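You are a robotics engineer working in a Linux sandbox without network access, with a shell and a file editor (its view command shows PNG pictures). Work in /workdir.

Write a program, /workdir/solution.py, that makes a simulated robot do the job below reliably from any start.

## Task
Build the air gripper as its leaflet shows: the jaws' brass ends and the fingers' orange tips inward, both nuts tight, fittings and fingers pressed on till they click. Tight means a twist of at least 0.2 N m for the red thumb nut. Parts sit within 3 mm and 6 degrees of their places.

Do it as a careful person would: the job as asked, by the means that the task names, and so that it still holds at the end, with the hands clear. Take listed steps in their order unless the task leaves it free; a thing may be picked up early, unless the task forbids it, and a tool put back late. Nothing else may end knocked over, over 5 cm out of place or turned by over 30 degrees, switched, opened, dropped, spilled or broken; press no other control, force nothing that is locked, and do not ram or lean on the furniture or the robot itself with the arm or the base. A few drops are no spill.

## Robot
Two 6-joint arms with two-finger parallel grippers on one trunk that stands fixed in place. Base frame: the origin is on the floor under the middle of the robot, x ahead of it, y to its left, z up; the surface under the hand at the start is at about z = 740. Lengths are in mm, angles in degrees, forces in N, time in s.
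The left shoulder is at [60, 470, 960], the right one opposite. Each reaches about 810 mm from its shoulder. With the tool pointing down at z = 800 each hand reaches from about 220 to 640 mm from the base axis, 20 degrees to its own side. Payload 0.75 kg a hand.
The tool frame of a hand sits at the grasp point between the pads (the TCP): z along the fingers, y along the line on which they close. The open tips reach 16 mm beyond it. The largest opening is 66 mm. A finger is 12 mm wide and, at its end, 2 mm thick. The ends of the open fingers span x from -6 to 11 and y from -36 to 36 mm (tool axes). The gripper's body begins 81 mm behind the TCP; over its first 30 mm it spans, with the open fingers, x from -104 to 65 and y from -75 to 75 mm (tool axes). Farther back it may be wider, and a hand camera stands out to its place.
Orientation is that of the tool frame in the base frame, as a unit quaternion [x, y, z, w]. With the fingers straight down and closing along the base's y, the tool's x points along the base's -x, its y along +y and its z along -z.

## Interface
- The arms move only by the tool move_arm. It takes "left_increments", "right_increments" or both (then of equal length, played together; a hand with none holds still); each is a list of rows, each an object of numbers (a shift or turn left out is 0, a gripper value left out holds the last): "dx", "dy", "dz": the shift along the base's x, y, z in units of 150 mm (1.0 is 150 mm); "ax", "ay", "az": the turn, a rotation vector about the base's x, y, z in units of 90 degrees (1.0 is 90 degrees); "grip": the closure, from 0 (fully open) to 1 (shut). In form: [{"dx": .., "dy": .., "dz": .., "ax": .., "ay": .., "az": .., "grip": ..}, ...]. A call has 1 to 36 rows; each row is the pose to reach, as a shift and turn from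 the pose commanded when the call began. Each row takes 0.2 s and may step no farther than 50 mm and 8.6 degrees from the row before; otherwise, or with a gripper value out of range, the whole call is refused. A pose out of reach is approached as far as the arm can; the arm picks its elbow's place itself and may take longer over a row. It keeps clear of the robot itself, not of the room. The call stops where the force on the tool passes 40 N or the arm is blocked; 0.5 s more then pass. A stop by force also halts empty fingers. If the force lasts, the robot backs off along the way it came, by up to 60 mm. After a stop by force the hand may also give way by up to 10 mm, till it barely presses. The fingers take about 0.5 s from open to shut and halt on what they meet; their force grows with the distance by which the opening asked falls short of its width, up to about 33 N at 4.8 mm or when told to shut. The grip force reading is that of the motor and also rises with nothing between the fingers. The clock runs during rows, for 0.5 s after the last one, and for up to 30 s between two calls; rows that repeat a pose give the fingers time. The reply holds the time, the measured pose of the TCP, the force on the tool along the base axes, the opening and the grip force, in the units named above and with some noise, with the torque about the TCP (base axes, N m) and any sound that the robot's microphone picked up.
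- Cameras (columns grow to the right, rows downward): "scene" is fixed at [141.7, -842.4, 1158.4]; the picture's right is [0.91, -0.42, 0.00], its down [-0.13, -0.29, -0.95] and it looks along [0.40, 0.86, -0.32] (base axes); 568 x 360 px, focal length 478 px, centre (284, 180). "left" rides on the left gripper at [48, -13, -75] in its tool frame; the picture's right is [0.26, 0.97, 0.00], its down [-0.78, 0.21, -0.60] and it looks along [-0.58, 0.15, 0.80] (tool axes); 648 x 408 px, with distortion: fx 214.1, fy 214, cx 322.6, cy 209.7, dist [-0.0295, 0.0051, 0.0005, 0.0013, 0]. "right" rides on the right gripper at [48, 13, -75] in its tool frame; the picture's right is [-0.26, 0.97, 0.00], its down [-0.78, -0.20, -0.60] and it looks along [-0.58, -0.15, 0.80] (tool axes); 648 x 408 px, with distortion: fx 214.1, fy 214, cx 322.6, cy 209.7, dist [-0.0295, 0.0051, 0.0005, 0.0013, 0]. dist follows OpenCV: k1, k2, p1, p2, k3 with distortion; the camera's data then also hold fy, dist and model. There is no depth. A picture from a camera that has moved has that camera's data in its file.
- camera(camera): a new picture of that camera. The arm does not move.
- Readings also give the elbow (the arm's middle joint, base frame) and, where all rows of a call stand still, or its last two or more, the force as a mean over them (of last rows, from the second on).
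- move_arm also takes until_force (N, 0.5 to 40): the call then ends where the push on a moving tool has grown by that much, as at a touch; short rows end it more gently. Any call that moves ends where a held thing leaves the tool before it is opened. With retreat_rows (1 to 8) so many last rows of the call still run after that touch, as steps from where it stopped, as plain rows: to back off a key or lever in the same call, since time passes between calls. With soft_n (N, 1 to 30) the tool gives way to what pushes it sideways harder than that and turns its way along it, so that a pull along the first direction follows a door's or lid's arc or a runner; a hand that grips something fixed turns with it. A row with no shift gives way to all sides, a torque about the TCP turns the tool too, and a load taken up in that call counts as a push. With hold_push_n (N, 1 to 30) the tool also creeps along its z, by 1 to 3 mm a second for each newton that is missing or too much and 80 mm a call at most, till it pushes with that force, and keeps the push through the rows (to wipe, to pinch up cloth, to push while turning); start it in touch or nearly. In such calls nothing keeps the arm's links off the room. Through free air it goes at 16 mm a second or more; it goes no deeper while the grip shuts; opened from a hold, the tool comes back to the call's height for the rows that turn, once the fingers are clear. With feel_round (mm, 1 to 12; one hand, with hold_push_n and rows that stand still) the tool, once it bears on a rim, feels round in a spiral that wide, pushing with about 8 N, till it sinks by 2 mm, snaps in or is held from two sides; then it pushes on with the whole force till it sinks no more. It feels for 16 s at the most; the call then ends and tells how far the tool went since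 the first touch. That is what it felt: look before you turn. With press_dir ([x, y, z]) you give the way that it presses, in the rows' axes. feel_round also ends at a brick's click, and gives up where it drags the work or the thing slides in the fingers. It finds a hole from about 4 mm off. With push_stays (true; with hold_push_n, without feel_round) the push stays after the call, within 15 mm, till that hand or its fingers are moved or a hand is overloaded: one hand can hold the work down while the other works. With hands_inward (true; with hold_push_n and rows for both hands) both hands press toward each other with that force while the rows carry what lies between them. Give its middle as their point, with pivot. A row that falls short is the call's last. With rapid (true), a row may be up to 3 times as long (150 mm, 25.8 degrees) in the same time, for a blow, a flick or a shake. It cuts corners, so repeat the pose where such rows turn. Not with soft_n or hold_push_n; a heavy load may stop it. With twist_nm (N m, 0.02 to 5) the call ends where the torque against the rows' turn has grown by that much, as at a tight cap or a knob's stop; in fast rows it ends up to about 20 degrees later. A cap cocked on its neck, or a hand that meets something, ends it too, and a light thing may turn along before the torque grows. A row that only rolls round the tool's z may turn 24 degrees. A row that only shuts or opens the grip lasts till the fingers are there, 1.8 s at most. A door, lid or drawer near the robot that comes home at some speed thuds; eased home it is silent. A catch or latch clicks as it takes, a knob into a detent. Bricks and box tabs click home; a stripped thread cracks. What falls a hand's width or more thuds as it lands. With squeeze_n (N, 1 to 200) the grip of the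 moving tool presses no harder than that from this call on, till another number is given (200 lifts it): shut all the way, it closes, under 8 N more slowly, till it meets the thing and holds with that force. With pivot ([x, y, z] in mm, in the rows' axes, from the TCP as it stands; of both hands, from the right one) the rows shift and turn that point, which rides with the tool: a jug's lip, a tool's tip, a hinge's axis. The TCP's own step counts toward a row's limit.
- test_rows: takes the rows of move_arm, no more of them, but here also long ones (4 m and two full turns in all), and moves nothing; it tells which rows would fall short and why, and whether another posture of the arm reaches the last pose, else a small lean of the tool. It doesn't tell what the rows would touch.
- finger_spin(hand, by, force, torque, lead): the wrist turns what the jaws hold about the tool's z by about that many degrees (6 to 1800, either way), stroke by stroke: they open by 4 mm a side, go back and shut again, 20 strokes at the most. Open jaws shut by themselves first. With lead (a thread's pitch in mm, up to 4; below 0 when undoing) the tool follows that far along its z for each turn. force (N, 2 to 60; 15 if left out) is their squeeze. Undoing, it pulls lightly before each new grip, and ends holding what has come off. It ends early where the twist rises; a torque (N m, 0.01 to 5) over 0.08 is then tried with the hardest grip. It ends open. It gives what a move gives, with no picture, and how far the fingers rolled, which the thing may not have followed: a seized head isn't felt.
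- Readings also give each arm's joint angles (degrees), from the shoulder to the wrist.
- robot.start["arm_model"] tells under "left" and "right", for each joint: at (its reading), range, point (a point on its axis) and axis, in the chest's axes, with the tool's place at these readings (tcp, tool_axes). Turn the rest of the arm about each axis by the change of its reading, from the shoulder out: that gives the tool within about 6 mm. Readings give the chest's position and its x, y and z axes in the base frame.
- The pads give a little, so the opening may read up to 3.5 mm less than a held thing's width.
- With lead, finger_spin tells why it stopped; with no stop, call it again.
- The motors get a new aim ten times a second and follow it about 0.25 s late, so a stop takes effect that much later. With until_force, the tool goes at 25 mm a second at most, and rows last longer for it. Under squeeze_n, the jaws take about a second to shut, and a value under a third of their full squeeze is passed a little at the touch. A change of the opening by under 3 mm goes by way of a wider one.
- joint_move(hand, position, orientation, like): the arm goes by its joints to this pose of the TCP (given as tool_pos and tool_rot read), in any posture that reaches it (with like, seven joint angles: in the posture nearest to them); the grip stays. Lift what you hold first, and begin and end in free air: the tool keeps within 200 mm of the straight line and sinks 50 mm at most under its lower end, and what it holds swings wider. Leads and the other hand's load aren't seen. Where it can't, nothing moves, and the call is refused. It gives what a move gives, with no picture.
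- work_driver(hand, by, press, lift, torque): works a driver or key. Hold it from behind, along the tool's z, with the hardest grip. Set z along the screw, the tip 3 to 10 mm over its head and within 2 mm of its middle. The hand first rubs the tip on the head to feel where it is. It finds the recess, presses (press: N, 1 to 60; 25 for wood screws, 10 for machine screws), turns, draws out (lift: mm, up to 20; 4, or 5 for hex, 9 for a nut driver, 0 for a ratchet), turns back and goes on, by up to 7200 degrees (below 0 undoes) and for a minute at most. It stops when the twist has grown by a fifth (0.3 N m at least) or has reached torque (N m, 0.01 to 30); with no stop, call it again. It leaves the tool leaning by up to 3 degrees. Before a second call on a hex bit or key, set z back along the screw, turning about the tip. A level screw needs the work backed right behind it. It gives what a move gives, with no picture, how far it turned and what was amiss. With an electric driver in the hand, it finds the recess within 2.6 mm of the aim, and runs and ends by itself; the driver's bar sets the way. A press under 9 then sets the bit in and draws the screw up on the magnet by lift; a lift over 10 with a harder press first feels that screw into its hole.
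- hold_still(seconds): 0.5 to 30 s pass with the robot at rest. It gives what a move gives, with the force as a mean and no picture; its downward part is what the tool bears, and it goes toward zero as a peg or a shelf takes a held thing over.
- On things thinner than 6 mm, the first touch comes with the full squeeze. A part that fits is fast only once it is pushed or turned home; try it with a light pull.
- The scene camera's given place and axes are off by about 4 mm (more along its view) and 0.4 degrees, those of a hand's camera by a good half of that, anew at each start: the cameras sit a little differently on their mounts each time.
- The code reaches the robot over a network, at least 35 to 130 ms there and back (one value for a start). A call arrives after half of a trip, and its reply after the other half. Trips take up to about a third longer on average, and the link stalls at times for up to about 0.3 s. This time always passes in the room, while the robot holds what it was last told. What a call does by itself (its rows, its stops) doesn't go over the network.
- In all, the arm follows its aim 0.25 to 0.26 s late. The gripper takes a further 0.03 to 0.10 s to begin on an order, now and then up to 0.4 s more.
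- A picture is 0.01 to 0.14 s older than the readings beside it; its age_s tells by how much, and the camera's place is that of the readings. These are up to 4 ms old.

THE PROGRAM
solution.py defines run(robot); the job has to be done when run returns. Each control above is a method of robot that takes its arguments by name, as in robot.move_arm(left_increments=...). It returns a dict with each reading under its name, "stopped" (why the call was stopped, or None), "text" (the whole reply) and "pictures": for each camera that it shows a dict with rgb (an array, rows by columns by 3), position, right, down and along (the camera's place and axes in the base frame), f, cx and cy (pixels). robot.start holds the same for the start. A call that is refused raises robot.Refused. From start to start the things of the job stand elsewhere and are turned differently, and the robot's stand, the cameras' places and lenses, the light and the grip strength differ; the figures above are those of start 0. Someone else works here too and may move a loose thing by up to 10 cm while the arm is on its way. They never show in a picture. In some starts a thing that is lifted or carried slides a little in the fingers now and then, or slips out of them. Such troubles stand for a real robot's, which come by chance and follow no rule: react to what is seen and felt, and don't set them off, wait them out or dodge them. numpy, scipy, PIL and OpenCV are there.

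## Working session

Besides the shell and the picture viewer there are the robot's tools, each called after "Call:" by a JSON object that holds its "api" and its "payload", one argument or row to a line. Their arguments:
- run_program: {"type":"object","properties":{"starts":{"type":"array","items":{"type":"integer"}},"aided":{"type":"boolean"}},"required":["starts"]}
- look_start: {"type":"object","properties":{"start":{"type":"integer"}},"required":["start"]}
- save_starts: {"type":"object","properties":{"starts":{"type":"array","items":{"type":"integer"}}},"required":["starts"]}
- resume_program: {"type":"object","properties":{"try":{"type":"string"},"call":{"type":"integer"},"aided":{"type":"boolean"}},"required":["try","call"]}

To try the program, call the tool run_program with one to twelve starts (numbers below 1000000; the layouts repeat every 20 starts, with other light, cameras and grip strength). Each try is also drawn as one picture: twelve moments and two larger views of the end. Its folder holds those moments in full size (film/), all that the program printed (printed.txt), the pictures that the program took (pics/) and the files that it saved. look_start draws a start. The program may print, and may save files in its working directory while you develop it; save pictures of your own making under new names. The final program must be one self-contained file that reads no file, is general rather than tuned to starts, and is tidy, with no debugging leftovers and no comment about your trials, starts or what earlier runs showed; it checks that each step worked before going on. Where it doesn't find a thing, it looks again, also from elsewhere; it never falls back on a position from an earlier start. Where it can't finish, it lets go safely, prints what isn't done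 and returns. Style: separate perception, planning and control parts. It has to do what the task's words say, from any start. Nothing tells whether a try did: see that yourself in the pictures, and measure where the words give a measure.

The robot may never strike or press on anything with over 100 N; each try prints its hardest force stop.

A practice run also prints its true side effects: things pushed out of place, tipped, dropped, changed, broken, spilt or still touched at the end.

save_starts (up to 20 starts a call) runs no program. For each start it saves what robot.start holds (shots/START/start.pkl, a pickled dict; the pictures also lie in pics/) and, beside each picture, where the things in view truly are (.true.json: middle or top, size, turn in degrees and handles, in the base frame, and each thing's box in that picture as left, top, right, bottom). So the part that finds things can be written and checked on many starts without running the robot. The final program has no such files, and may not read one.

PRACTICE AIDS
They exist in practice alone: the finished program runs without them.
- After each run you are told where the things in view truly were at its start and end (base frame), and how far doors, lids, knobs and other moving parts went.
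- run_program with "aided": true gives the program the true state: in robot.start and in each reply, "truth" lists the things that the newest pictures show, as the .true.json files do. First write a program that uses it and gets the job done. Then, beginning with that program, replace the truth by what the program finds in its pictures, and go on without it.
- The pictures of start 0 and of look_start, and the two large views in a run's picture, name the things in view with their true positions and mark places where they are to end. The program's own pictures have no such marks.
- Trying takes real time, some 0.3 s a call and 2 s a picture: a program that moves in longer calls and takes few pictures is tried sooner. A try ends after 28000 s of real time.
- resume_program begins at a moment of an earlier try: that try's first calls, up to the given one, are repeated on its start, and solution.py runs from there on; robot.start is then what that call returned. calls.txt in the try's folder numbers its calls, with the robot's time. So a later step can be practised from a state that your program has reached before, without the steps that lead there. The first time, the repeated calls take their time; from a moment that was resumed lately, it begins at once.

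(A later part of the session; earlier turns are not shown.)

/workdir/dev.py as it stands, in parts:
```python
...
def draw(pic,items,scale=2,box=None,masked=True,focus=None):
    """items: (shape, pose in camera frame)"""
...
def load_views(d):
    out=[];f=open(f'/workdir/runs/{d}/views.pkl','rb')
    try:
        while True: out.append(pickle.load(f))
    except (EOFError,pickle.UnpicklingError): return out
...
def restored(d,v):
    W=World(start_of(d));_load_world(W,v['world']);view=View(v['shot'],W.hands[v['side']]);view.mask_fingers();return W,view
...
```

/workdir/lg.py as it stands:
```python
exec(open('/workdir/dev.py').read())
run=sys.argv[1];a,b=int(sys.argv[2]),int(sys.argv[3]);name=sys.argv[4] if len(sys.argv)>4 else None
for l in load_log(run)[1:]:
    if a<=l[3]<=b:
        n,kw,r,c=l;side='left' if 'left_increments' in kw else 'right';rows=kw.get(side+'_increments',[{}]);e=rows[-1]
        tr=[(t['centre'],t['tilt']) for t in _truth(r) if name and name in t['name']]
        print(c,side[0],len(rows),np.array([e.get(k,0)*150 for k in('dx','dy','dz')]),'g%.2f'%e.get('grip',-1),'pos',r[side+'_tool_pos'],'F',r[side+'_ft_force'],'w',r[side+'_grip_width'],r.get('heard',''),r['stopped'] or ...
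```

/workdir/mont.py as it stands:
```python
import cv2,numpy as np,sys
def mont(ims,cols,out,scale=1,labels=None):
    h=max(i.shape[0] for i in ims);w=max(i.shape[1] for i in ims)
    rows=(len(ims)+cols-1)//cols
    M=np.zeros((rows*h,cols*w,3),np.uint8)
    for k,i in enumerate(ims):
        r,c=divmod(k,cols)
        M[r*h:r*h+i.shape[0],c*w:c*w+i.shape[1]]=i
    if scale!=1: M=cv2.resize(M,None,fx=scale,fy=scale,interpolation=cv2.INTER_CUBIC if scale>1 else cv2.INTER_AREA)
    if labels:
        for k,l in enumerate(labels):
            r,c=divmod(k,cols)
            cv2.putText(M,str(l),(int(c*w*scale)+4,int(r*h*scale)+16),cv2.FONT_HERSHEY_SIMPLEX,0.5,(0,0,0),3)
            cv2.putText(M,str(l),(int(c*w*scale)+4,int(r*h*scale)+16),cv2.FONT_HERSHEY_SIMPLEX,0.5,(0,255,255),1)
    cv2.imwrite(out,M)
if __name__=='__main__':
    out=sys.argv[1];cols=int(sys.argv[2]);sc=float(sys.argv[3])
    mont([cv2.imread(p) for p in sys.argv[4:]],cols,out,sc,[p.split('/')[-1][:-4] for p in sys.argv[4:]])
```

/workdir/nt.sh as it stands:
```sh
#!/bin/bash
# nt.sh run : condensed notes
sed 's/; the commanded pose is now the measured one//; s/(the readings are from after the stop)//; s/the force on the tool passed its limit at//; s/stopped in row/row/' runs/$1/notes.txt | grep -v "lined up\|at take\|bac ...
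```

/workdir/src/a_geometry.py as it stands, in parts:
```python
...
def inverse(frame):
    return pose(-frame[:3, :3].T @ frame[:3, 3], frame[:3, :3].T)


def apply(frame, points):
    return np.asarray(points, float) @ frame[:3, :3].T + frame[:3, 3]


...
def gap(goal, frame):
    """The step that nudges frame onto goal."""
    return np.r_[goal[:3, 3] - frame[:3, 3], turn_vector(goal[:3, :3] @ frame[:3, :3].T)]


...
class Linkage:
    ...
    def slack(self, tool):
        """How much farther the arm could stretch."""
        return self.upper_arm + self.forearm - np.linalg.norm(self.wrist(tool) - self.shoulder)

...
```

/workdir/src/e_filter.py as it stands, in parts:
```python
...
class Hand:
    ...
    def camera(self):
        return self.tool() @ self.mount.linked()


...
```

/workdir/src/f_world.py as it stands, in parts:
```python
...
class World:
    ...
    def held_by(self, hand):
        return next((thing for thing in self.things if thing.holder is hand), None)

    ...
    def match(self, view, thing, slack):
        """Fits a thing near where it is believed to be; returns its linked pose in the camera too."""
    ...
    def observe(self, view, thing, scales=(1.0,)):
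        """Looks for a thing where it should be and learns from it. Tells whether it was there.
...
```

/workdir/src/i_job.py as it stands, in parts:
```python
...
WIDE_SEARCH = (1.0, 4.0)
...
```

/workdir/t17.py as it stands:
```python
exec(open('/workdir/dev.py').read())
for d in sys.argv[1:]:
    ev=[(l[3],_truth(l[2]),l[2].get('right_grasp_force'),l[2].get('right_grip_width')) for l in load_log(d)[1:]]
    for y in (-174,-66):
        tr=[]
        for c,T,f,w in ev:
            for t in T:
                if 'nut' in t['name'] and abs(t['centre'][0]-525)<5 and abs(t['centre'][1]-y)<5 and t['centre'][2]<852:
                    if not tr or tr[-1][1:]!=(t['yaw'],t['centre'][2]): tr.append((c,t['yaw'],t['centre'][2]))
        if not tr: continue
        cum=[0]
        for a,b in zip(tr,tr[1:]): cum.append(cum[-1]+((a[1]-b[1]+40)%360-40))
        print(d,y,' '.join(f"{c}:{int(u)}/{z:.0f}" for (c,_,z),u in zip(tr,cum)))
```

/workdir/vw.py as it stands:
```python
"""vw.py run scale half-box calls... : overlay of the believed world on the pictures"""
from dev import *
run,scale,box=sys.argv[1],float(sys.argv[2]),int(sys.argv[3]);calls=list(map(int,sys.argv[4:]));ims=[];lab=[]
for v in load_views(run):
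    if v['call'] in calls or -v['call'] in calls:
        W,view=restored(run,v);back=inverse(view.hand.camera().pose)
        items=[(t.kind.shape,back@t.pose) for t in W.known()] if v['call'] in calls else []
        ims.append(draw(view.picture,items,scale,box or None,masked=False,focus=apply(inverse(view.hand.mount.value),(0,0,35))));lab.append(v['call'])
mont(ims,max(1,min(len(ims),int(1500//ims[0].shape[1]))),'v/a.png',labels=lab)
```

```bash
cd /workdir && for r in 39 41; do echo == $r; ./nt.sh 018_start$r | grep -v "sight\|in hand\| rise \|closed\|down, off\|turned [0-9]*  " | awk '/sunk to/{ if (prev ~ /STIRRED|SETBACK/ ) print; prev=$0; hold=$0; next} {if ($0 ~ /STIRRED|pushed/) print hold; print; prev=$0}' | cut -c1-170; done; python3 t17.py 018_start33 018_start39 018_start41
```

```text
== 39
[8 21s] PLAN fitting left lean 5  yaw 142 (array([330., -50.]), 0) 6
[20 49s] PLAN fitting right lean 0  yaw -120 seat 2
[37 77s]    !! move_arm  heard: snap
[38 78s] eased, off [ 0.   0.   0.6 -0.4  0.9  0.6] [11.1  9.4 -2.1]
[41 81s] SEATED fitting 1.5
[41 81s] PLAN fitting left lean 5  yaw 142 (array([330., -50.]), 0) 6
[53 105s] PLAN fitting right lean 0  yaw -120 seat 1
[69 131s]    !! move_arm  heard: snap
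[70 132s] eased, off [ 0.1  0.3 -0.7 -0.3 -0.1 -0.1] [-3.8 -1.6 -5. ]
[73 134s] SEATED fitting 1.6
[73 134s] PLAN sensor left lean 5  yaw 142 (array([330., -50.]), 0) 6
[85 158s] PLAN sensor right lean 20  yaw -120 seat 39
[101 185s] sunk to 9.0 [ 0.  -0.4 -4.2 -0.1  0.2  0. ] [2.2 2.4 3.8]
[102 189s] STIRRED [ 0.1 -0.8 -0.3 -0.   0.5  0.2] [16.7 14.9 -2.6]
[103 190s] sunk to 3.0 [ 0.4 -0.8 -1.7 -0.1  0.2  0.1] [3.8 3.  2.5]
[107 194s] SEATED sensor -0.5
[107 194s] PLAN sensor left lean 5  yaw 142 (array([330., -50.]), 0) 6
[119 218s] PLAN sensor right lean 0  yaw -120 seat 2
[141 250s] SEATED sensor 1.3
[141 250s] PLAN piston left lean 5  yaw 142 (array([330., -50.]), 0) 6
[153 276s] PLAN piston right lean 4  yaw -120 seat 15
[173 306s] SEATED piston 0.8
[173 306s] PLAN guide right lean 4  yaw -48 seat 20
[187 332s] sunk to 25.0 [-1.1 -1.8 -3.4 -0.4  0.1 -0.1] [2.9 1.1 4.3]
[188 336s] STIRRED [-0.5 -0.7  1.7 -0.3 -0.1 -0.3] [19.4 15.1 -3.4]
[189 337s] sunk to 19.4 [ 0.9  0.2  5.2 -0.2 -0.1 -0.4] [ 1.7  0.3 -1.1]
[192 340s] sunk to 2.6 [ 0.3  0.1 -3.4 -0.6  0.3 -0.1] [3.2 1.7 1.8]
[193 344s] STIRRED [ 0.3 -0.7  0.7 -0.4 -0.1 -0.2] [19.8 13.4 -4.6]
[194 345s] sunk to -3.0 [ 0.5 -0.6 -2.6 -0.4 -0.1 -0.2] [-3.  -1.   3.5]
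[197 348s] SEATED guide -0.7
[197 348s] PLAN jaw right lean 8  yaw -100 seat 35
[215 374s] SEATED jaw -0.8
[215 374s] PLAN jaw right lean 50  yaw 168 (array([ 401.5, -237.4]), 0) 98
[216 382s]    ?? NEW PLACE locating dowel [648.0, -537.0, 761.0] yaw -90.0 tilt 0 [744.0, 778.0]
[220 386s]    ?? NEW PLACE gripper leaflet [779.0, -4.0, 873.0] yaw -97.0 tilt 0 [740.0, 1005.0]
[228 407s] PLAN jaw right lean 0  yaw -30 seat 14
[247 442s] LOST cover [ 500.  -384.7  740.1]
[247 442s] SEATED jaw -0.7
[251 450s] FOUND cover True 0.57 [ 495.7 -371.5  752. ] 2 0
[251 450s] PLAN cover right lean 8  yaw -88 seat 23
[271 484s] SEATED cover -0.7
[271 484s] PLAN nut right lean 20  yaw -113 seat 21
[288 512s] SEATED nut 0.5
[322 685s]    !! move_arm row 10 (right hand): the torque grew by the amount asked
[322 685s] turned 61 RESISTS height 0.2 twist -0.12 [-12.2  -8.7   0.5] 24.1 [  1.3  -0.1  -0.6   1.4  -0.9 -42.6] (13, 832.0)
[336 699s] wrenched 0.34 0.38 0.41 0.43 0.48 0.45 0.47 0.46 0.04 0.06 0.21 0.31 [-4.9 -2.5  4.8] 23.9 [ 1.7  0.3  1.3  1.9 -0.5 -2.9] (2, 832.0)
[351 715s] wrenched 0.05 0.13 0.22 0.41 0.31 0.25 0.22 0.14 0.05 0.17 0.31 0.41 [-11.2  -7.5   2.5] 24.7 [-1.5 -0.4 -2.3  1.1  0.7 -2.5] (1, 832.0)
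[366 730s] wrenched 0.07 0.06 0.18 0.32 0.47 0.36 0.33 0.29 0.30 0.37 0.33 0.36 [-15.2  -9.   -3.4] 23.4 [ 6.5  0.8 -1.7  2.2 -0.2 -2.6] (-1, 832.0)
[371 737s] wrenched 0.49 0.57 [  6.4   3.5 -11.9] 23.2 [ 0.3  0.2  2.7  0.7  0.2 -3.8] (-3, 832.0)
[373 739s] TIGHT 4 0.04 (-3, 832.0)
[374 739s] PLAN nut right lean 20  yaw -128 seat 22
[393 768s] SEATED nut -0.1
[442 971s]    !! move_arm row 4 (right hand): the torque grew by the amount asked
[442 971s] turned 13 RESISTS height 0.0 twist -0.1 [3.2 2.6 0.5] 24.8 [ -1.2   0.5  -0.1   0.8   0.  -34.5] (53, 832.0)
[457 985s] wrenched 0.22 0.23 0.25 0.28 0.34 0.23 0.21 0.09 0.06 0.02 0.18 0.28 [ -9.7 -10.8   0.6] 24.3 [ 0.6  0.  -2.   1.8  0.9 -2.3] (37, 832.0)
[471 1000s] wrenched 0.07 0.03 0.09 0.18 0.33 0.38 0.31 0.29 0.25 0.19 0.24 0.36 [-21.9 -19.7   4.6] 23.8 [ 5.4  1.7  1.4  2.8 -0.3 -2.7] (33, 832.0)
[485 1014s] wrenched 0.11 0.12 0.06 0.09 0.24 0.39 0.28 0.21 0.13 0.11 -0.01 0.11 [-14.2 -13.5   0.1] 24.3 [ 0.1 -0.1  0.2  2.1  0.2 -1.2] (32, 832.0)
[499 1029s] wrenched 0.17 0.15 0.04 0.02 0.21 0.34 0.32 0.29 0.20 0.10 0.07 0.05 [-13.8 -12.3   0. ] 24.3 [ 0.1 -0.2  0.1  1.7  0.5 -1.2] (31, 832.0)
[501 1033s] TIGHT 4 -0.08 (31, 832.0)
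[502 1033s] PLAN finger right lean 16  yaw -75 seat 29
[517 1063s]    !! move_arm  heard: snap
[518 1064s] eased, off [ 0.9 -0.3  0.2 -0.3  0.1  0.3] [-1.6 -0.6 -0.8]
[521 1067s] SEATED finger 0.9
[521 1067s] PLAN finger right lean 4  yaw -81 seat 13
[536 1093s]    !! move_arm  heard: snap
[537 1094s] eased, off [ 1.   0.2 -0.4  0.1  0.5  0.2] [13.3  9.   4.8]
[540 1097s] SEATED finger 0.9
[541 1103s] END real 2574 cpu 169
== 41
[13 39s]    ?? NEW PLACE locating dowel [648.0, -537.0, 761.0] yaw -90.0 tilt 0 [744.0, 778.0]
[14 39s] PLAN jaw right lean 25  yaw -178 (array([ 387., -180.]), 0) 46
[25 66s] PLAN fitting right lean 24  yaw -123 seat 34
[41 94s]    !! move_arm  heard: snap
[40 93s] sunk to -3.0 [-1.1 -0.  -4.4 -0.2  0.4 -0.4] [1.4 1.6 6.3]
[41 94s] pushed, off [-1.1 -0.3 -0.5 -0.2  0.5 -0.5] [-6.1 -4.7 16.7]
[42 94s] eased, off [-0.9 -0.3 -0.8 -0.2  0.5 -0.5] [-1.  -1.3  1.5]
[45 97s] SEATED fitting 1.3
[45 97s] PLAN fitting left lean 5  yaw 132 (array([330., -50.]), 0) 6
[57 122s] PLAN fitting right lean 0  yaw -120 seat 1
[71 145s] sunk to 6.0 [-0.4 -0.1 -4.2  0.1  0.3 -0.2] [-3.3 -1.4  8.2]
[72 149s] STIRRED [-0.3 -0.3  0.8  0.2  0.  -0.2] [10.8  8.7 -3.9]
[73 150s] sunk to 1.5 [-0.2  0.3 -0.6  0.1  0.1 -0.3] [2.2 3.4 5.1]
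[74 151s]    !! move_arm  heard: snap
[75 152s] eased, off [ 0.2 -0.1 -1.2 -0.   0.2 -0.3] [-3.8 -3.1  0. ]
[78 154s] SEATED fitting 1.6
[78 154s] PLAN sensor left lean 5  yaw 132 (array([330., -50.]), 0) 6
[90 179s] PLAN sensor right lean 16  yaw -120 seat 32
[110 210s] SEATED sensor -1.0
[110 210s] PLAN sensor left lean 5  yaw 147 (array([330., -50.]), 0) 6
[122 256s] PLAN sensor right lean 0  yaw -120 seat 2
[142 286s] SEATED sensor 1.2
[142 286s] PLAN piston left lean 5  yaw 132 (array([330., -50.]), 0) 7
[155 331s] PLAN piston right lean 4  yaw -120 seat 12
[174 360s] SEATED piston 0.8
[174 360s] PLAN guide right lean 0  yaw 123 seat 12
[176 367s]    ?? NEW PLACE steel shaft [480.0, -595.0, 760.0] yaw -90.0 tilt 0 [754.0, 766.0]
[188 389s] sunk to 19.4 [ 0.3 -0.2 -3.9  0.   0.2  0. ] [-1.3 -1.   0. ]
[189 393s] STIRRED [-0.2 -0.6 -4.5 -0.1  0.   0.3] [13.9  9.6 -4.3]
[189 393s] SETBACK in deliver the guide catches on its way in
[194 399s] sunk to 25.0 [ 0.5  0.4  3.8  0.1 -0.1  0. ] [15.2 12.5 -0.7]
[202 406s] SEATED guide -0.5
[202 406s] PLAN jaw right lean 8  yaw -90 seat 16
[220 435s] SEATED jaw 0.9
[220 435s] PLAN jaw right lean 0  yaw -156 seat 2
[238 462s] SEATED jaw -0.1
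[238 462s] PLAN cover right lean 4  yaw -85 seat 16
[258 494s] SEATED cover -0.5
[258 494s] PLAN nut right lean 12  yaw -123 seat 13
[275 522s] SEATED nut 0.3
[310 692s]    !! move_arm row 10 (right hand): the torque grew by the amount asked
[310 692s] turned 53 RESISTS height 0.2 twist -0.28 [-1.3 -0.2  0.4] 24.1 [ -2.5  -2.3  -5.2   0.8   0.6 -51.3] (44, 832.0)
[317 699s] wrenched 0.37 0.40 0.40 0.54 [2.9 1.1 7. ] 24.4 [-0.8 -0.9 -2.2  0.3  0.1 -3.2] (34, 832.0)
[321 704s] wrenched 0.41 0.52 [12.2  7.5 -7.8] 23.0 [ 0.  -0.5  2.3  0.1  0.1 -3.7] (31, 832.0)
[328 711s] wrenched 0.25 0.06 0.19 0.39 0.55 [-9.9 -7.9  2.3] 24.1 [ 0.9  0.7 -0.9  0.4 -0.1 -7.3] (30, 832.0)
[342 724s] wrenched 0.20 0.15 0.16 0.31 0.48 0.47 0.49 0.34 0.47 0.42 0.13 0.18 [-16.1  -8.4  -6.1] 24.0 [ 4.1  0.5  0.4  1.9 -0.3 -1.7] (27, 832.0)
[344 726s] TIGHT 4 0.01 (27, 832.0)
[345 726s] PLAN nut right lean 20  yaw -122 seat 21
[364 754s] SEATED nut -0.1
[405 944s]    !! move_arm row 14 (right hand): the torque grew by the amount asked
[405 944s] turned 92 RESISTS height 0.4 twist -0.12 [8.  9.6 4.9] 24.8 [  0.2   0.7  -0.2   2.8  -0.8 -19.7] (58, 832.0)
[420 959s] wrenched 0.30 0.30 0.25 0.21 0.10 0.13 0.24 0.38 0.37 0.34 0.26 0.24 [ -8.8 -10.    1.9] 24.6 [-0.3 -0.4 -0.8  1.7  1.4 -1.5] (50, 832.0)
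[434 972s] wrenched 0.27 0.46 0.47 0.42 0.29 0.19 0.41 0.31 0.37 0.23 0.50 0.51 [-21.2 -21.5   3.1] 23.7 [ 6.3  2.1  2.6  3.3 -0.3 -3.7] (40, 832.0)
[448 986s] wrenched 0.13 0.09 0.21 0.34 0.41 0.36 0.26 0.14 0.10 0.12 0.22 0.41 [-10.3 -11.5   0. ] 24.3 [-0.6 -0.6 -0.2  1.8  0.8 -2.6] (39, 832.0)
[459 997s] wrenched 0.13 0.16 0.14 0.36 0.47 0.45 0.34 0.22 0.54 [-13.8 -13.4   6.5] 24.3 [ 3.2  1.9  0.4  2.6 -0.1 -7.4] (37, 832.0)
[461 1000s] TIGHT 4 -0.13 (37, 832.0)
[462 1000s] PLAN finger right lean 25  yaw -180 (array([ 395.7, -240. ]), 0) 39
[473 1025s] PLAN finger right lean 12  yaw 180 seat 21
[488 1053s]    !! move_arm  heard: snap
[489 1054s] eased, off [-0.   0.1 -0.2 -0.3  0.1  0.2] [2.6 1.9 3.7]
[492 1056s] SEATED finger 1.2
[492 1056s] PLAN finger right lean 35  yaw -178 (array([ 392.8, -235.1]), 0) 52
[503 1082s] PLAN finger right lean 0  yaw -119 seat 12
[518 1112s]    !! move_arm  heard: snap
[519 1113s]    !! move_arm  heard: pop
[519 1113s] eased, off [-0.1  0.1 -3.3  0.3 -0.4 -0.2] [-9.8 -6.5 -1.8]
[519 1113s] SETBACK in deliver the finger doesn't click
[525 1119s] sunk to 8.0 [ 0.3 -0.1 -1.5 -0.2 -0.1  0.1] [1.5 0.8 2.6]
[527 1122s]    !! move_arm  heard: snap
[528 1122s] eased, off [-0.1 -0.2 -0.6 -0.3  0.1  0. ] [ 4.2  4.1 -0.6]
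[531 1125s] SEATED finger 0.2
[532 1131s] END real 2611 cpu 213
018_start33 -174 274:0/846 276:0/847 277:0/840 278:48/840 287:201/839 288:332/839 292:491/838 293:628/838 294:629/838 296:790/837 297:927/837 298:928/837 300:1089/836 301:1227/836 304:1386/835 305:1524/835 308:1683/834 309:1821/834 312:1977/833 313:2113/833 317:2169/832 318:2168/832 320:2169/832 321:2170/832 322:2173/832 323:2177/832 324:2179/832 325:2182/832 326:2184/832 327:2186/832 328:2187/832 332:2188/832 343:2189/832 351:2190/832 360:2191/832 368:2192/832 374:2193/832
018_start33 -66 387:0/846 390:1/840 391:33/840 399:143/839 401:255/839 403:372/839 405:487/838 407:600/838 409:711/837 411:823/837 412:824/837 413:943/837 415:1056/836 417:1166/836 419:1276/836 421:1392/835 423:1479/835 425:1568/835 427:1653/834 429:1741/834 431:1829/834 433:1919/833 435:2009/833 437:2098/833 439:2181/832
018_start39 -174 281:0/850 283:0/844 284:0/840 285:48/840 294:207/839 295:343/839 298:505/838 299:643/838 302:806/837 303:943/837 306:1105/836 307:1242/836 310:1404/835 311:1541/835 312:1542/835 314:1700/834 315:1838/834 316:1836/834 318:1995/833 319:2131/833 322:2177/832 326:2180/832 327:2183/832 328:2185/832 329:2187/832 332:2188/832 344:2189/832 352:2190/832 361:2191/832 367:2192/832 371:2193/832
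018_start39 -66 384:0/848 386:0/844 387:0/848 388:0/845 389:0/840 390:48/840 398:148/839 400:249/839 401:250/839 402:348/839 404:443/838 406:534/838 408:625/838 410:716/837 412:810/837 414:906/837 416:1006/836 418:1102/836 420:1194/836 422:1285/835 424:1380/835 426:1480/835 428:1581/834 430:1674/834 432:1769/834 434:1864/833 436:1961/833 438:2061/833 440:2154/832 442:2167/832 446:2170/832 447:2173/832 448:2177/832 449:2180/832 450:2182/832 453:2183/832 464:2184/832 465:2185/832 466:2186/832 470:2187/832 479:2188/832 493:2189/832
018_start41 -174 268:0/849 270:0/845 271:0/840 272:48/840 281:207/839 282:343/839 285:504/838 286:642/838 289:801/837 290:940/837 291:941/837 293:1102/836 294:1240/836 297:1398/835 298:1536/835 301:1692/834 302:1828/834 305:1983/833 306:2117/833 310:2176/832 311:2175/832 313:2176/832 314:2178/832 315:2181/832 316:2184/832 317:2186/832 321:2189/832 322:2190/832 329:2191/832 336:2192/832 339:2193/832
018_start41 -66 355:0/848 357:1/843 359:0/842 360:-1/840 361:48/840 369:162/839 371:279/839 373:391/839 375:499/838 376:500/838 377:614/838 379:729/837 380:730/837 381:844/837 382:845/837 383:955/837 385:1067/836 387:1184/836 389:1298/835 390:1299/835 391:1411/835 393:1519/835 395:1634/834 397:1748/834 399:1860/833 401:1969/833 402:1970/833 403:2084/833 405:2178/832 409:2180/832 410:2181/832 416:2182/832 417:2185/832 418:2186/832 423:2187/832 424:2188/832 425:2190/832 426:2191/832 430:2192/832 433:2193/832 434:2196/832 439:2197/832 449:2198/832 458:2199/832
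```

```bash
cd /workdir && python3 lg.py 018_start41 513 528 finger | cut -c1-220; ./nt.sh 018_start41 | sed -n '/^\[512 /,/^\[531 /p' | cut -c1-160;  python3 lg.py 018_start41 486 490 finger | cut -c1-220; python3 lg.py 018_start39 515 519 finger | cut -c1-220
```

```text
513 r 3 [-0.1  1.  22.4] g1.00 pos [523.4, -138.8, 894.9] F [15.1, 11.8, -0.1] w 18.1   [([526.0, -104.0, 846.0], 0), ([525.0, -137.0, 872.0], 1)]
515 r 4 [  0.7  -1.2 -26.1] g1.00 pos [524.4, -139.4, 883.2] F [-13.8, -9.5, -1.7] w 18.1   [([526.0, -104.0, 846.0], 0), ([525.0, -138.0, 860.0], 0)]
516 r 3 [ -2.6  -1.9 -10.1] g1.00 pos [523.9, -140.4, 878.6] F [0.3, 1.8, 3.1] w 18.1   [([526.0, -104.0, 846.0], 0), ([525.0, -139.0, 856.0], 0)]
517 r 2 [-0.1 -0.  -5.5] g1.00 pos [523.9, -140.5, 872.0] F [2.5, 2.6, 2.7] w 17.9   [([526.0, -104.0, 846.0], 0), ([525.0, -139.0, 849.0], 0)]
518 r 2 [-0.1 -0.  -5.5] g1.00 pos [524.2, -139.9, 868.7] F [3.0, 2.7, 6.3] w 17.9 snap  [([526.0, -104.0, 846.0], 0), ([525.0, -139.0, 846.0], 0)]
519 r 1 [ 2.3  1.5 14.9] g1.00 pos [524.2, -140.0, 871.5] F [-9.8, -6.5, -1.8] w 17.9 pop  [([526.0, -104.0, 846.0], 0), ([525.0, -139.0, 849.0], 0)]
520 r 4 [ 1.5  1.1 31.3] g1.00 pos [524.2, -140.1, 888.6] F [1.5, 0.7, -5.5] w 17.9   [([526.0, -104.0, 846.0], 0), ([525.0, -139.0, 866.0], 1)]
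521 r 1 [-1.8 -0.2 -2.6] g1.00 pos [524.2, -139.4, 891.4] F [16.3, 10.9, -0.6] w 17.9   [([526.0, -104.0, 846.0], 0), ([525.0, -138.0, 869.0], 0)]
523 r 2 [ -1.9  -2.4 -25.8] g1.00 pos [525.0, -141.6, 884.6] F [-0.2, -1.6, 1.3] w 17.9   [([526.0, -104.0, 846.0], 0), ([526.0, -140.0, 862.0], 0)]
524 r 1 [0.2 4.3 2.8] g1.00 pos [523.7, -140.5, 882.5] F [-3.8, -3.9, 0.8] w 17.9   [([526.0, -104.0, 846.0], 0), ([525.0, -139.0, 860.0], 0)]
525 r 3 [-1.3 -1.3 -9.1] g1.00 pos [523.9, -139.8, 877.9] F [1.5, 0.8, 2.6] w 17.9   [([526.0, -104.0, 846.0], 0), ([525.0, -138.0, 855.0], 0)]
526 r 2 [-0.1 -0.1 -5.5] g1.00 pos [523.5, -139.9, 871.8] F [3.2, 2.8, 2.5] w 17.9   [([526.0, -104.0, 846.0], 0), ([525.0, -138.0, 849.0], 0)]
527 r 2 [-0.1 -0.1 -5.5] g1.00 pos [524.4, -139.6, 869.3] F [2.1, 0.9, 4.6] w 17.9 snap  [([526.0, -104.0, 846.0], 0), ([525.0, -138.0, 847.0], 0)]
528 r 1 [ 3.   0.9 15.4] g1.00 pos [524.3, -139.7, 869.0] F [4.2, 4.1, -0.6] w 17.9   [([526.0, -104.0, 846.0], 0), ([525.0, -138.0, 846.0], 0)]
[512 1104s]    sight finger(held) 0.52  est-true [-3.8 -7.1  0. ] z 837 yaw -90 tilt 4/4
[512 1104s] in hand [-0.8  0.2 -0.9  0.3  0.1  0.7]
[514 1106s]    sight finger(held) 0.52  est-true [-2.8 -6.1 -0.2] z 845 yaw -90 tilt 1/1
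[514 1106s] in hand [-0.7  0.3 -1.   0.2  0.2  0.7]
[516 1110s] sunk to 8.0 [ 0.2  0.4 -2.3  0.1 -0.2 -0.1] [0.3 1.8 3.1]
[517 1111s] sunk to 2.5 [ 0.2  0.6 -1.3  0.2 -0.3 -0.1] [2.5 2.6 2.7]
[518 1112s]    !! move_arm  heard: snap
[518 1112s] sunk to -3.0 [-0.1 -0.  -3.4  0.1 -0.2 -0.1] [3.  2.7 6.3]
[519 1113s]    !! move_arm  heard: pop
[519 1113s] eased, off [-0.1  0.1 -3.3  0.3 -0.4 -0.2] [-9.8 -6.5 -1.8]
[519 1113s] SETBACK in deliver the finger doesn't click
[522 1115s]    sight finger(held) 0.49  est-true [-3.4 -6.5  0.4] z 842 yaw -90 tilt 0/0
[522 1115s] in hand [-0.6  0.4 -1.1  0.1  0.3  0.7]
[525 1119s] sunk to 8.0 [ 0.3 -0.1 -1.5 -0.2 -0.1  0.1] [1.5 0.8 2.6]
[526 1120s] sunk to 2.5 [ 0.7 -0.  -0.9 -0.1 -0.2  0. ] [3.2 2.8 2.5]
[527 1122s]    !! move_arm  heard: snap
[527 1122s] sunk to -3.0 [-0.2 -0.3 -3.9 -0.3  0.1  0. ] [2.1 0.9 4.6]
[528 1122s] eased, off [-0.1 -0.2 -0.6 -0.3  0.1  0. ] [ 4.2  4.1 -0.6]
[531 1125s] rise finger 0.49 [ 0.3  0.4  0.2 -0.4 -0.1  0.1]
486 r 4 [ -0.6  -3.1 -32.8] g1.00 pos [523.7, -92.9, 873.5] F [-5.5, -3.7, 1.8] w 17.9   [([524.0, -105.0, 849.0], 1), ([743.0, -336.0, 766.0], 0)]
487 r 2 [-0.5  0.5 -5.4] g1.00 pos [524.5, -92.7, 871.9] F [-4.5, -2.0, 4.1] w 17.9   [([525.0, -104.0, 847.0], 0), ([743.0, -336.0, 766.0], 0)]
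488 r 2 [-0.2  0.  -5.5] g1.00 pos [525.4, -92.0, 870.6] F [6.7, 4.3, 14.0] w 17.9 snap  [([526.0, -104.0, 846.0], 0), ([743.0, -336.0, 766.0], 0)]
489 r 1 [ 2.   1.8 15. ] g1.00 pos [525.3, -92.2, 870.9] F [2.6, 1.9, 3.7] w 17.9   [([526.0, -104.0, 846.0], 0), ([743.0, -336.0, 766.0], 0)]
490 r 1 [0. 0. 0.] g0.60 pos [526.3, -92.8, 870.8] F [5.6, 4.5, 1.0] w 27.2   [([526.0, -104.0, 846.0], 0), ([743.0, -336.0, 766.0], 0)]
515 r 3 [-0.2 -0.1 -8.4] g1.00 pos [524.2, -98.0, 874.2] F [2.2, 2.0, 3.0] w 17.8   [([570.0, -279.0, 766.0], 0), ([524.0, -103.0, 855.0], 0)]
516 r 2 [-0.1 -0.  -5.5] g1.00 pos [523.8, -98.5, 868.1] F [-0.4, -0.5, 3.1] w 17.8   [([570.0, -279.0, 766.0], 0), ([523.0, -104.0, 849.0], 0)]
517 r 2 [-0.1 -0.  -5.5] g1.00 pos [524.5, -98.1, 865.2] F [9.2, 5.8, 9.8] w 17.8 snap  [([570.0, -279.0, 766.0], 0), ([524.0, -103.0, 846.0], 0)]
518 r 1 [ 2.4  0.3 14.7] g1.00 pos [524.4, -98.0, 865.2] F [-1.6, -0.6, -0.8] w 17.8   [([570.0, -279.0, 766.0], 0), ([524.0, -103.0, 846.0], 0)]
519 r 1 [0. 0. 0.] g0.60 pos [523.1, -98.3, 865.3] F [-5.3, -3.5, -2.4] w 27.0   [([570.0, -279.0, 766.0], 0), ([524.0, -103.0, 846.0], 0)]
```

```bash
cd /workdir && cut -c1-200 runs/018_start33/notes.txt | sed -n '/^\[5[4-9] /,/^\[108 /p'
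```

```text
[56 114s]    look right nut 0.61 est-true [0.9 5.2 0.7] z 756 yaw 105 tilt 0/0; finger MISS est-true [ 1.4  7.  -0.1] z 740 yaw 30 tilt 0/0
[56 114s]    sight fitting 0.48  est-true [ 0.5  4.5 -0.1] z 740 yaw 88 tilt 0/0
[57 116s] lined up [-1.9  1.  -0.3 -0.1  0.4 -0.1]
[58 118s] at take, off [ 0.9 -1.3 -0.  -0.1 -0.3 -0. ]
[59 119s] closed 12.3 27.6 [ 0.2 -1.9  0.2 -0.3 -0.2 -0. ]
[61 120s]    look right fitting MISS est-true [0.2 4.  0.2] z 762 yaw 90 tilt 1/1; nut 0.60 est-true [0.9 4.5 0.7] z 756 yaw 105 tilt 0/0
[61 120s]    sight fitting(held) 0.50  est-true [0.5 4.4 0.4] z 762 yaw 90 tilt 1/0
[61 120s] in hand [ 1.2 -0.2 -0.6  0.5  0.8  0. ]
[63 124s]    look right fitting MISS est-true [0.  6.  0.5] z 796 yaw 46 tilt 1/1; fitting 0.53 est-true [ 0.   6.4 -0.1] z 771 yaw 75 tilt 0/0
[63 124s]    sight fitting(held) 0.50  est-true [-2.7  5.8  2.4] z 796 yaw 46 tilt 1/6
[63 124s] in hand [ 5.5  0.6 -2.7 -0.5  6.9 -0. ]
[64 127s] lined up [-1.4  0.6 -1.4 -0.1  0.  -0.3]
[65 127s]    look right fitting MISS est-true [-3.4  5.4  1.2] z 788 yaw 46 tilt 7/0; body 0.52
[65 127s]    sight fitting(held) 0.46  est-true [-3.7  5.4  2.2] z 788 yaw 46 tilt 7/2
[65 127s] in hand [ 5.3  0.7 -3.7 -0.4  5.5 -0. ]
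[66 129s] lined up [ 2.6  0.3  1.9 -0.  -0.2  0.2]
[67 130s] lined up [ 2.1 -0.1  1.1  0.3 -0.5 -0.4]
[68 131s] lined up [ 1.9 -0.4  0.1  0.3 -0.5  0.2]
[69 132s] sunk to 6.0 [-4.4 -2.3 -6.7 -0.7  1.1 -0. ] [ 0.8  2.  11.3]
[70 136s] STIRRED [-2.5 -1.4 -1.1 -0.4  0.6 -0.1] [ 7.7  8.7 -1.8]
[71 137s] sunk to 1.5 [-2.1 -1.1 -3.1 -0.5  0.7 -0.2] [-0.7  1.5  7.7]
[72 138s] sunk to -3.0 [-2.3 -1.4 -6.6 -0.6  0.8 -0.1] [-7.2 -4.2 13. ]
[73 142s] STIRRED [-1.9 -1.1 -6.1 -0.7  0.7 -0.1] [-9.8 -8.1  0.3]
[73 142s] SETBACK in deliver the fitting catches on its way in
[75 144s] lined up [-1.8 -0.3 -1.1 -0.3  0.3  0.1]
[76 144s]    look right fitting MISS est-true [-1.1  6.2  1.6] z 787 yaw 49 tilt 10/0; body 0.53
[76 144s]    sight fitting(held) 0.51  est-true [0.3 6.2 0.3] z 787 yaw 49 tilt 10/7
[76 144s] in hand [ 6.   0.3 -2.5 -0.4 12.3  0. ]
[77 147s] lined up [-0.9  2.4 -0.6  0.5 -0.4  0.1]
[78 148s] lined up [ 0.4  0.1 -0.   0.   0.1 -0.2]
[79 149s] sunk to 6.0 [-1.1 -0.4 -0.1 -0.5  0.7  0. ] [2.2 1.7 4.2]
[80 150s] sunk to 1.5 [-1.1 -0.3 -0.9 -0.3  0.6  0.1] [3.1 1.3 5.3]
[81 151s]    !! move_arm  heard: snap
[81 151s] sunk to -3.0 [-1.2 -0.6 -4.2 -0.3  0.6  0.1] [-2.1 -1.7 10.8]
[82 151s] eased, off [-1.2 -0.6 -1.1 -0.4  0.6  0.2] [0.9 1.7 3.7]
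[85 154s]    look right body 0.49; fitting 0.52 est-true [ 0.   6.4 -0.1] z 771 yaw 75 tilt 0/0
[85 154s] rise fitting 0.58 [-1.   0.4  2.8  0.4 -0.9 -0. ]
[85 154s] SEATED fitting 2.8
[85 154s] PLAN sensor right lean 28  yaw -120 seat 38
[87 160s]    look right sensor MISS est-true [-1.2  5.4 -0.3] z 744 yaw 105 tilt 0/0; nut MISS est-true [-0.5  5.7  0.6] z 756 yaw 105 tilt 0/0
[87 160s]    sight sensor 0.47  est-true [-0.9  5.8 -0.3] z 744 yaw 105 tilt 0/0
[88 162s] lined up [-1.   0.5  1.5  0.2  0.1 -0.3]
[89 163s] at take, off [ 1.   1.7  0.9  0.2 -0.   0.1]
[90 164s] closed 11.4 28.1 [ 0.8  1.   0.9  0.   0.  -0.2]
[92 166s]    look right sensor MISS est-true [-1.5  5.2 -0.9] z 767 yaw 105 tilt 0/1; sensor MISS est-true [-1.1  6.  -0.4] z 744 yaw 105 tilt 0/0
[92 166s]    sight sensor(held) 0.61  est-true [-1.1  5.8 -0.1] z 767 yaw 105 tilt 0/1
[92 166s] in hand [-3.4 -0.3 -0.3  0.4 -1.5 -0.1]
[94 171s]    look right sensor MISS est-true [-0.3  6.1  0.4] z 803 yaw 135 tilt 1/2; fitting MISS est-true [ 0.   6.4 -0.1] z 771 yaw 75 tilt 0/0
[94 171s]    sight sensor(held) 0.59  est-true [-0.3  6.1  0.4] z 803 yaw 135 tilt 1/2
[94 171s] in hand [-3.5 -0.3 -0.2  0.5 -1.6 -0.1]
[95 173s] lined up [ 1.6  0.7  4.   0.1 -0.5 -0.3]
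[96 173s]    look right sensor MISS est-true [-0.7  6.5  0.7] z 788 yaw 135 tilt 2/1; fitting MISS est-true [ 0.   6.4 -0.1] z 771 yaw 75 tilt 0/0
[96 173s]    sight sensor(held) 0.59  est-true [-0.8  6.6  0.7] z 788 yaw 135 tilt 2/1
[96 173s] in hand [-3.6 -0.3 -0.2  0.5 -1.6 -0.1]
[97 175s] lined up [ 1.2  0.8  1.2  0.4 -0.1 -0.3]
[98 176s] sunk to 15.0 [-0.6 -2.  -4.3 -0.8  0.3  0.3] [4.5 2.4 4.5]
[99 180s] STIRRED [-1.6 -2.2 -5.3 -0.6  0.4  0.4] [10.2  7.5 -2.4]
[99 180s] SETBACK in deliver the sensor catches on its way in
[101 182s] lined up [ 0.7 -0.1 -1.1 -0.2  0.3  0. ]
[102 182s]    look right sensor MISS est-true [-0.6  6.7  0.6] z 794 yaw 135 tilt 2/0; fitting MISS est-true [ 0.   6.4 -0.1] z 771 yaw 75 tilt 0/0
[102 182s]    sight sensor(held) 0.60  est-true [-0.6  6.7  0.6] z 794 yaw 135 tilt 2/1
[102 182s] in hand [-3.6 -0.3 -0.2  0.5 -1.7 -0.1]
[103 184s] lined up [0.7 1.1 2.  0.3 0.  0.2]
[104 185s] sunk to 15.0 [-1.4 -1.3 -4.6 -0.2  0.   0.1] [-3.3 -3.   4.2]
[105 189s] STIRRED [-0.6 -0.9  0.6 -0.2 -0.1 -0.4] [17.1 12.9 -3. ]
[106 190s] sunk to 9.0 [-0.  -0.2  1.  -0.2  0.1 -0. ] [6.4 5.2 1.7]
[107 191s] sunk to 3.0 [-0.2 -0.2 -1.5 -0.2  0.1  0. ] [0.5 0.4 2.3]
[108 192s] sunk to -3.0 [-0.7 -0.9 -3.7 -0.3  0.1  0. ] [4.3 2.  7.2]
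```

```bash
cd /workdir && python3 lg.py 018_start33 58 69 fitting | cut -c1-220; python3 vw.py 018_start33 3.5 65 61 63 65 76 96 102
```

```text
58 r 6 [ -3.8   1.  -20.7] g0.55 pos [322.6, -54.6, 771.2] F [-3.5, -3.6, 3.1] w 30.3   [([482.0, -95.0, 787.0], 0), ([320.0, -62.0, 756.0], 0)]
59 r 1 [0. 0. 0.] g1.00 pos [323.2, -54.0, 771.0] F [-2.1, -2.0, 2.3] w 12.3   [([482.0, -95.0, 787.0], 0), ([319.0, -61.0, 756.0], 1)]
60 r 4 [ 4.6  4.5 38.1] g1.00 pos [324.6, -52.9, 793.2] F [0.1, -0.1, -5.5] w 12.3   [([482.0, -95.0, 787.0], 0), ([320.0, -59.0, 778.0], 1)]
62 r 14 [158.6 -96.   16. ] g1.00 pos [486.0, -140.4, 828.1] F [1.5, 1.4, 3.7] w 12.1   [([482.0, -95.0, 787.0], 0), ([480.0, -144.0, 812.0], 1)]
64 r 5 [ 4.2  4.4 10.2] g1.00 pos [489.3, -141.0, 821.6] F [11.5, 9.7, -3.8] w 12.1   [([482.0, -95.0, 787.0], 0), ([486.0, -145.0, 806.0], 7)]
66 r 3 [ -2.   -1.7 -21.8] g1.00 pos [486.1, -141.0, 813.1] F [-9.4, -7.3, 0.1] w 12.1   [([482.0, -95.0, 787.0], 0), ([482.0, -145.0, 797.0], 6)]
67 r 1 [ 3.5 -0.7  1. ] g1.00 pos [486.6, -140.7, 812.9] F [-12.4, -9.1, 2.7] w 12.1   [([482.0, -95.0, 787.0], 0), ([482.0, -145.0, 797.0], 5)]
68 r 1 [ 1.8 -0.1  3. ] g1.00 pos [486.8, -140.4, 812.9] F [-6.8, -4.9, 4.2] w 12.1   [([482.0, -95.0, 787.0], 0), ([482.0, -145.0, 797.0], 5)]
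69 r 3 [ -0.1  -1.8 -12.8] g1.00 pos [492.9, -138.1, 812.7] F [0.8, 2.0, 11.3] w 12.3   [([482.0, -95.0, 787.0], 0), ([487.0, -143.0, 798.0], 11)]Traceback (most recent call last):
  File "/workdir/vw.py", line 8, in <module>
    ims.append(draw(view.picture,items,scale,box or None,masked=False,focus=apply(inverse(view.hand.mount.value),(0,0,35))));lab.append(v['call'])
               ~~~~^^^^^^^^^^^^^^^^^^^^^^^^^^^^^^^^^^^^^^^^^^^^^^^^^^^^^^^^^^^^^^^^^^^^^^^^^^^^^^^^^^^^^^^^^^^^^^^^^^^^^^^^
  File "/workdir/dev.py", line 11, in draw
    E=[Edges(pic,s,T,[o for j,o in enumerate(items) if j!=i],most=3000) for i,(s,T) in enumerate(items)]
       ~~~~~^^^^^^^^^^^^^^^^^^^^^^^^^^^^^^^^^^^^^^^^^^^^^^^^^^^^^^^^^^^
  File "/workdir/src/d_vision.py", line 142, in __init__
    index, inward, inner, outer = shape.facing(eye)
                                  ~~~~~~~~~~~~^^^^^
  File "/workdir/src/b_shapes.py", line 120, in facing
    rays = unit(eye - table[:, :3])
                      ~~~~~^^^^^^^
IndexError: too many indices for array: array is 1-dimensional, but 2 were indexed
```

View /workdir/v/a.png

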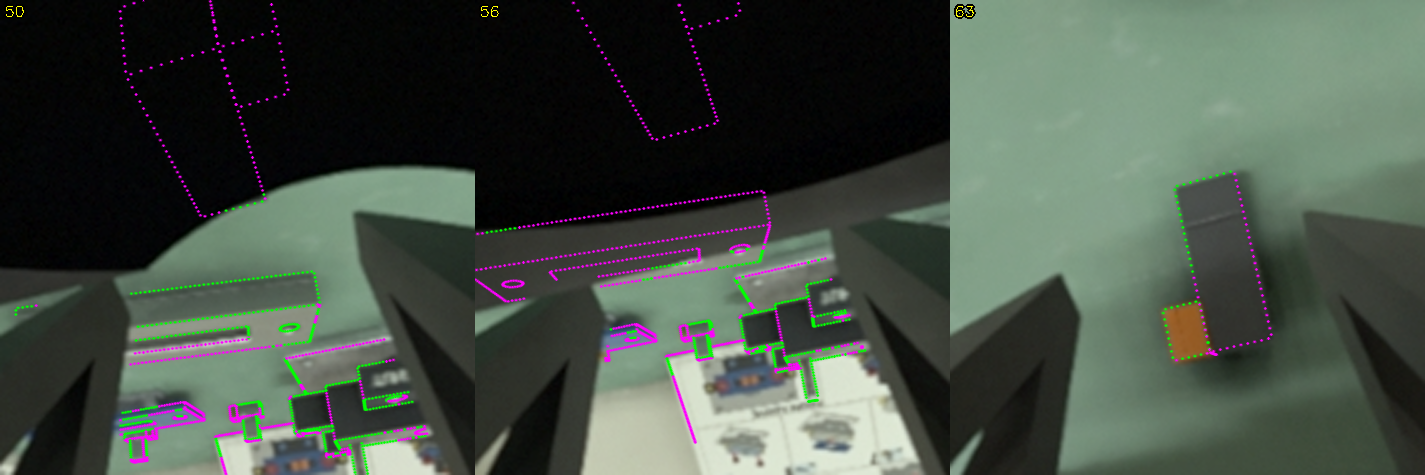

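```bash
cd /workdir && sed -i 's/items=\[(t.kind.shape,back@t.pose) for t in W.known()\]/items=[(t.kind.shape,back@t.pose) for t in W.known() if t.kind.shape.rows]/' vw.py && cat > vw2.py <<'E'
"""vw2.py run scale half-box calls... : like vw, but after fitting the held thing"""
from dev import *
run,scale,box=sys.argv[1],float(sys.argv[2]),int(sys.argv[3]);calls=list(map(int,sys.argv[4:]));ims=[];lab=[]
for v in load_views(run):
    if v['call'] in calls:
        W,view=restored(run,v);t=W.held_by(view.hand)
        for k in range(2):
            back=inverse(view.hand.camera().pose)
            ims.append(draw(view.picture,[(t.kind.shape,back@t.pose)],scale,box,masked=False,focus=apply(back@t.pose,t.kind.middle)));lab.append(v['call'])
            if k: break
            for sc in (1,4):
                seen,m=W.match(view,t,t.slack(sc));print(v['call'],sc,round(m.support,2),round(m.expected),gap(view.hand.mount.value@m.pose,t.place.value))
            W.observe(view,t,WIDE_SEARCH)
mont(ims,max(1,min(len(ims),int(1500//ims[0].shape[1]))),'v/a.png',labels=lab)
E
python3 vw2.py 018_start33 4.6 40 61 63 65 76
```

```text
61 1 0.5 34 [-0.8 -0.5  0.2  1.   0.6 -0. ]
61 4 0.45 34 [ 1.2  0.  -0.6  0.3  3.7  0. ]
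63 1 0.41 34 [ 0.8  0.3 -0.2 -0.6  1.5  0. ]
63 4 0.5 34 [ 4.5  0.9 -2.3 -1.3  6.3  0. ]
65 1 0.46 34 [-0.9  0.  -1.3  0.3 -3.3  0. ]
65 4 0.47 34 [-1.  -0.1 -1.7  0.7 -3.9  0. ]
76 1 0.51 36 [ 1.1 -0.5  1.2  0.3  8.1  0. ]
76 4 0.5 40 [ 7.   0.6 -3.8 -0.6 15.1  0. ]
```

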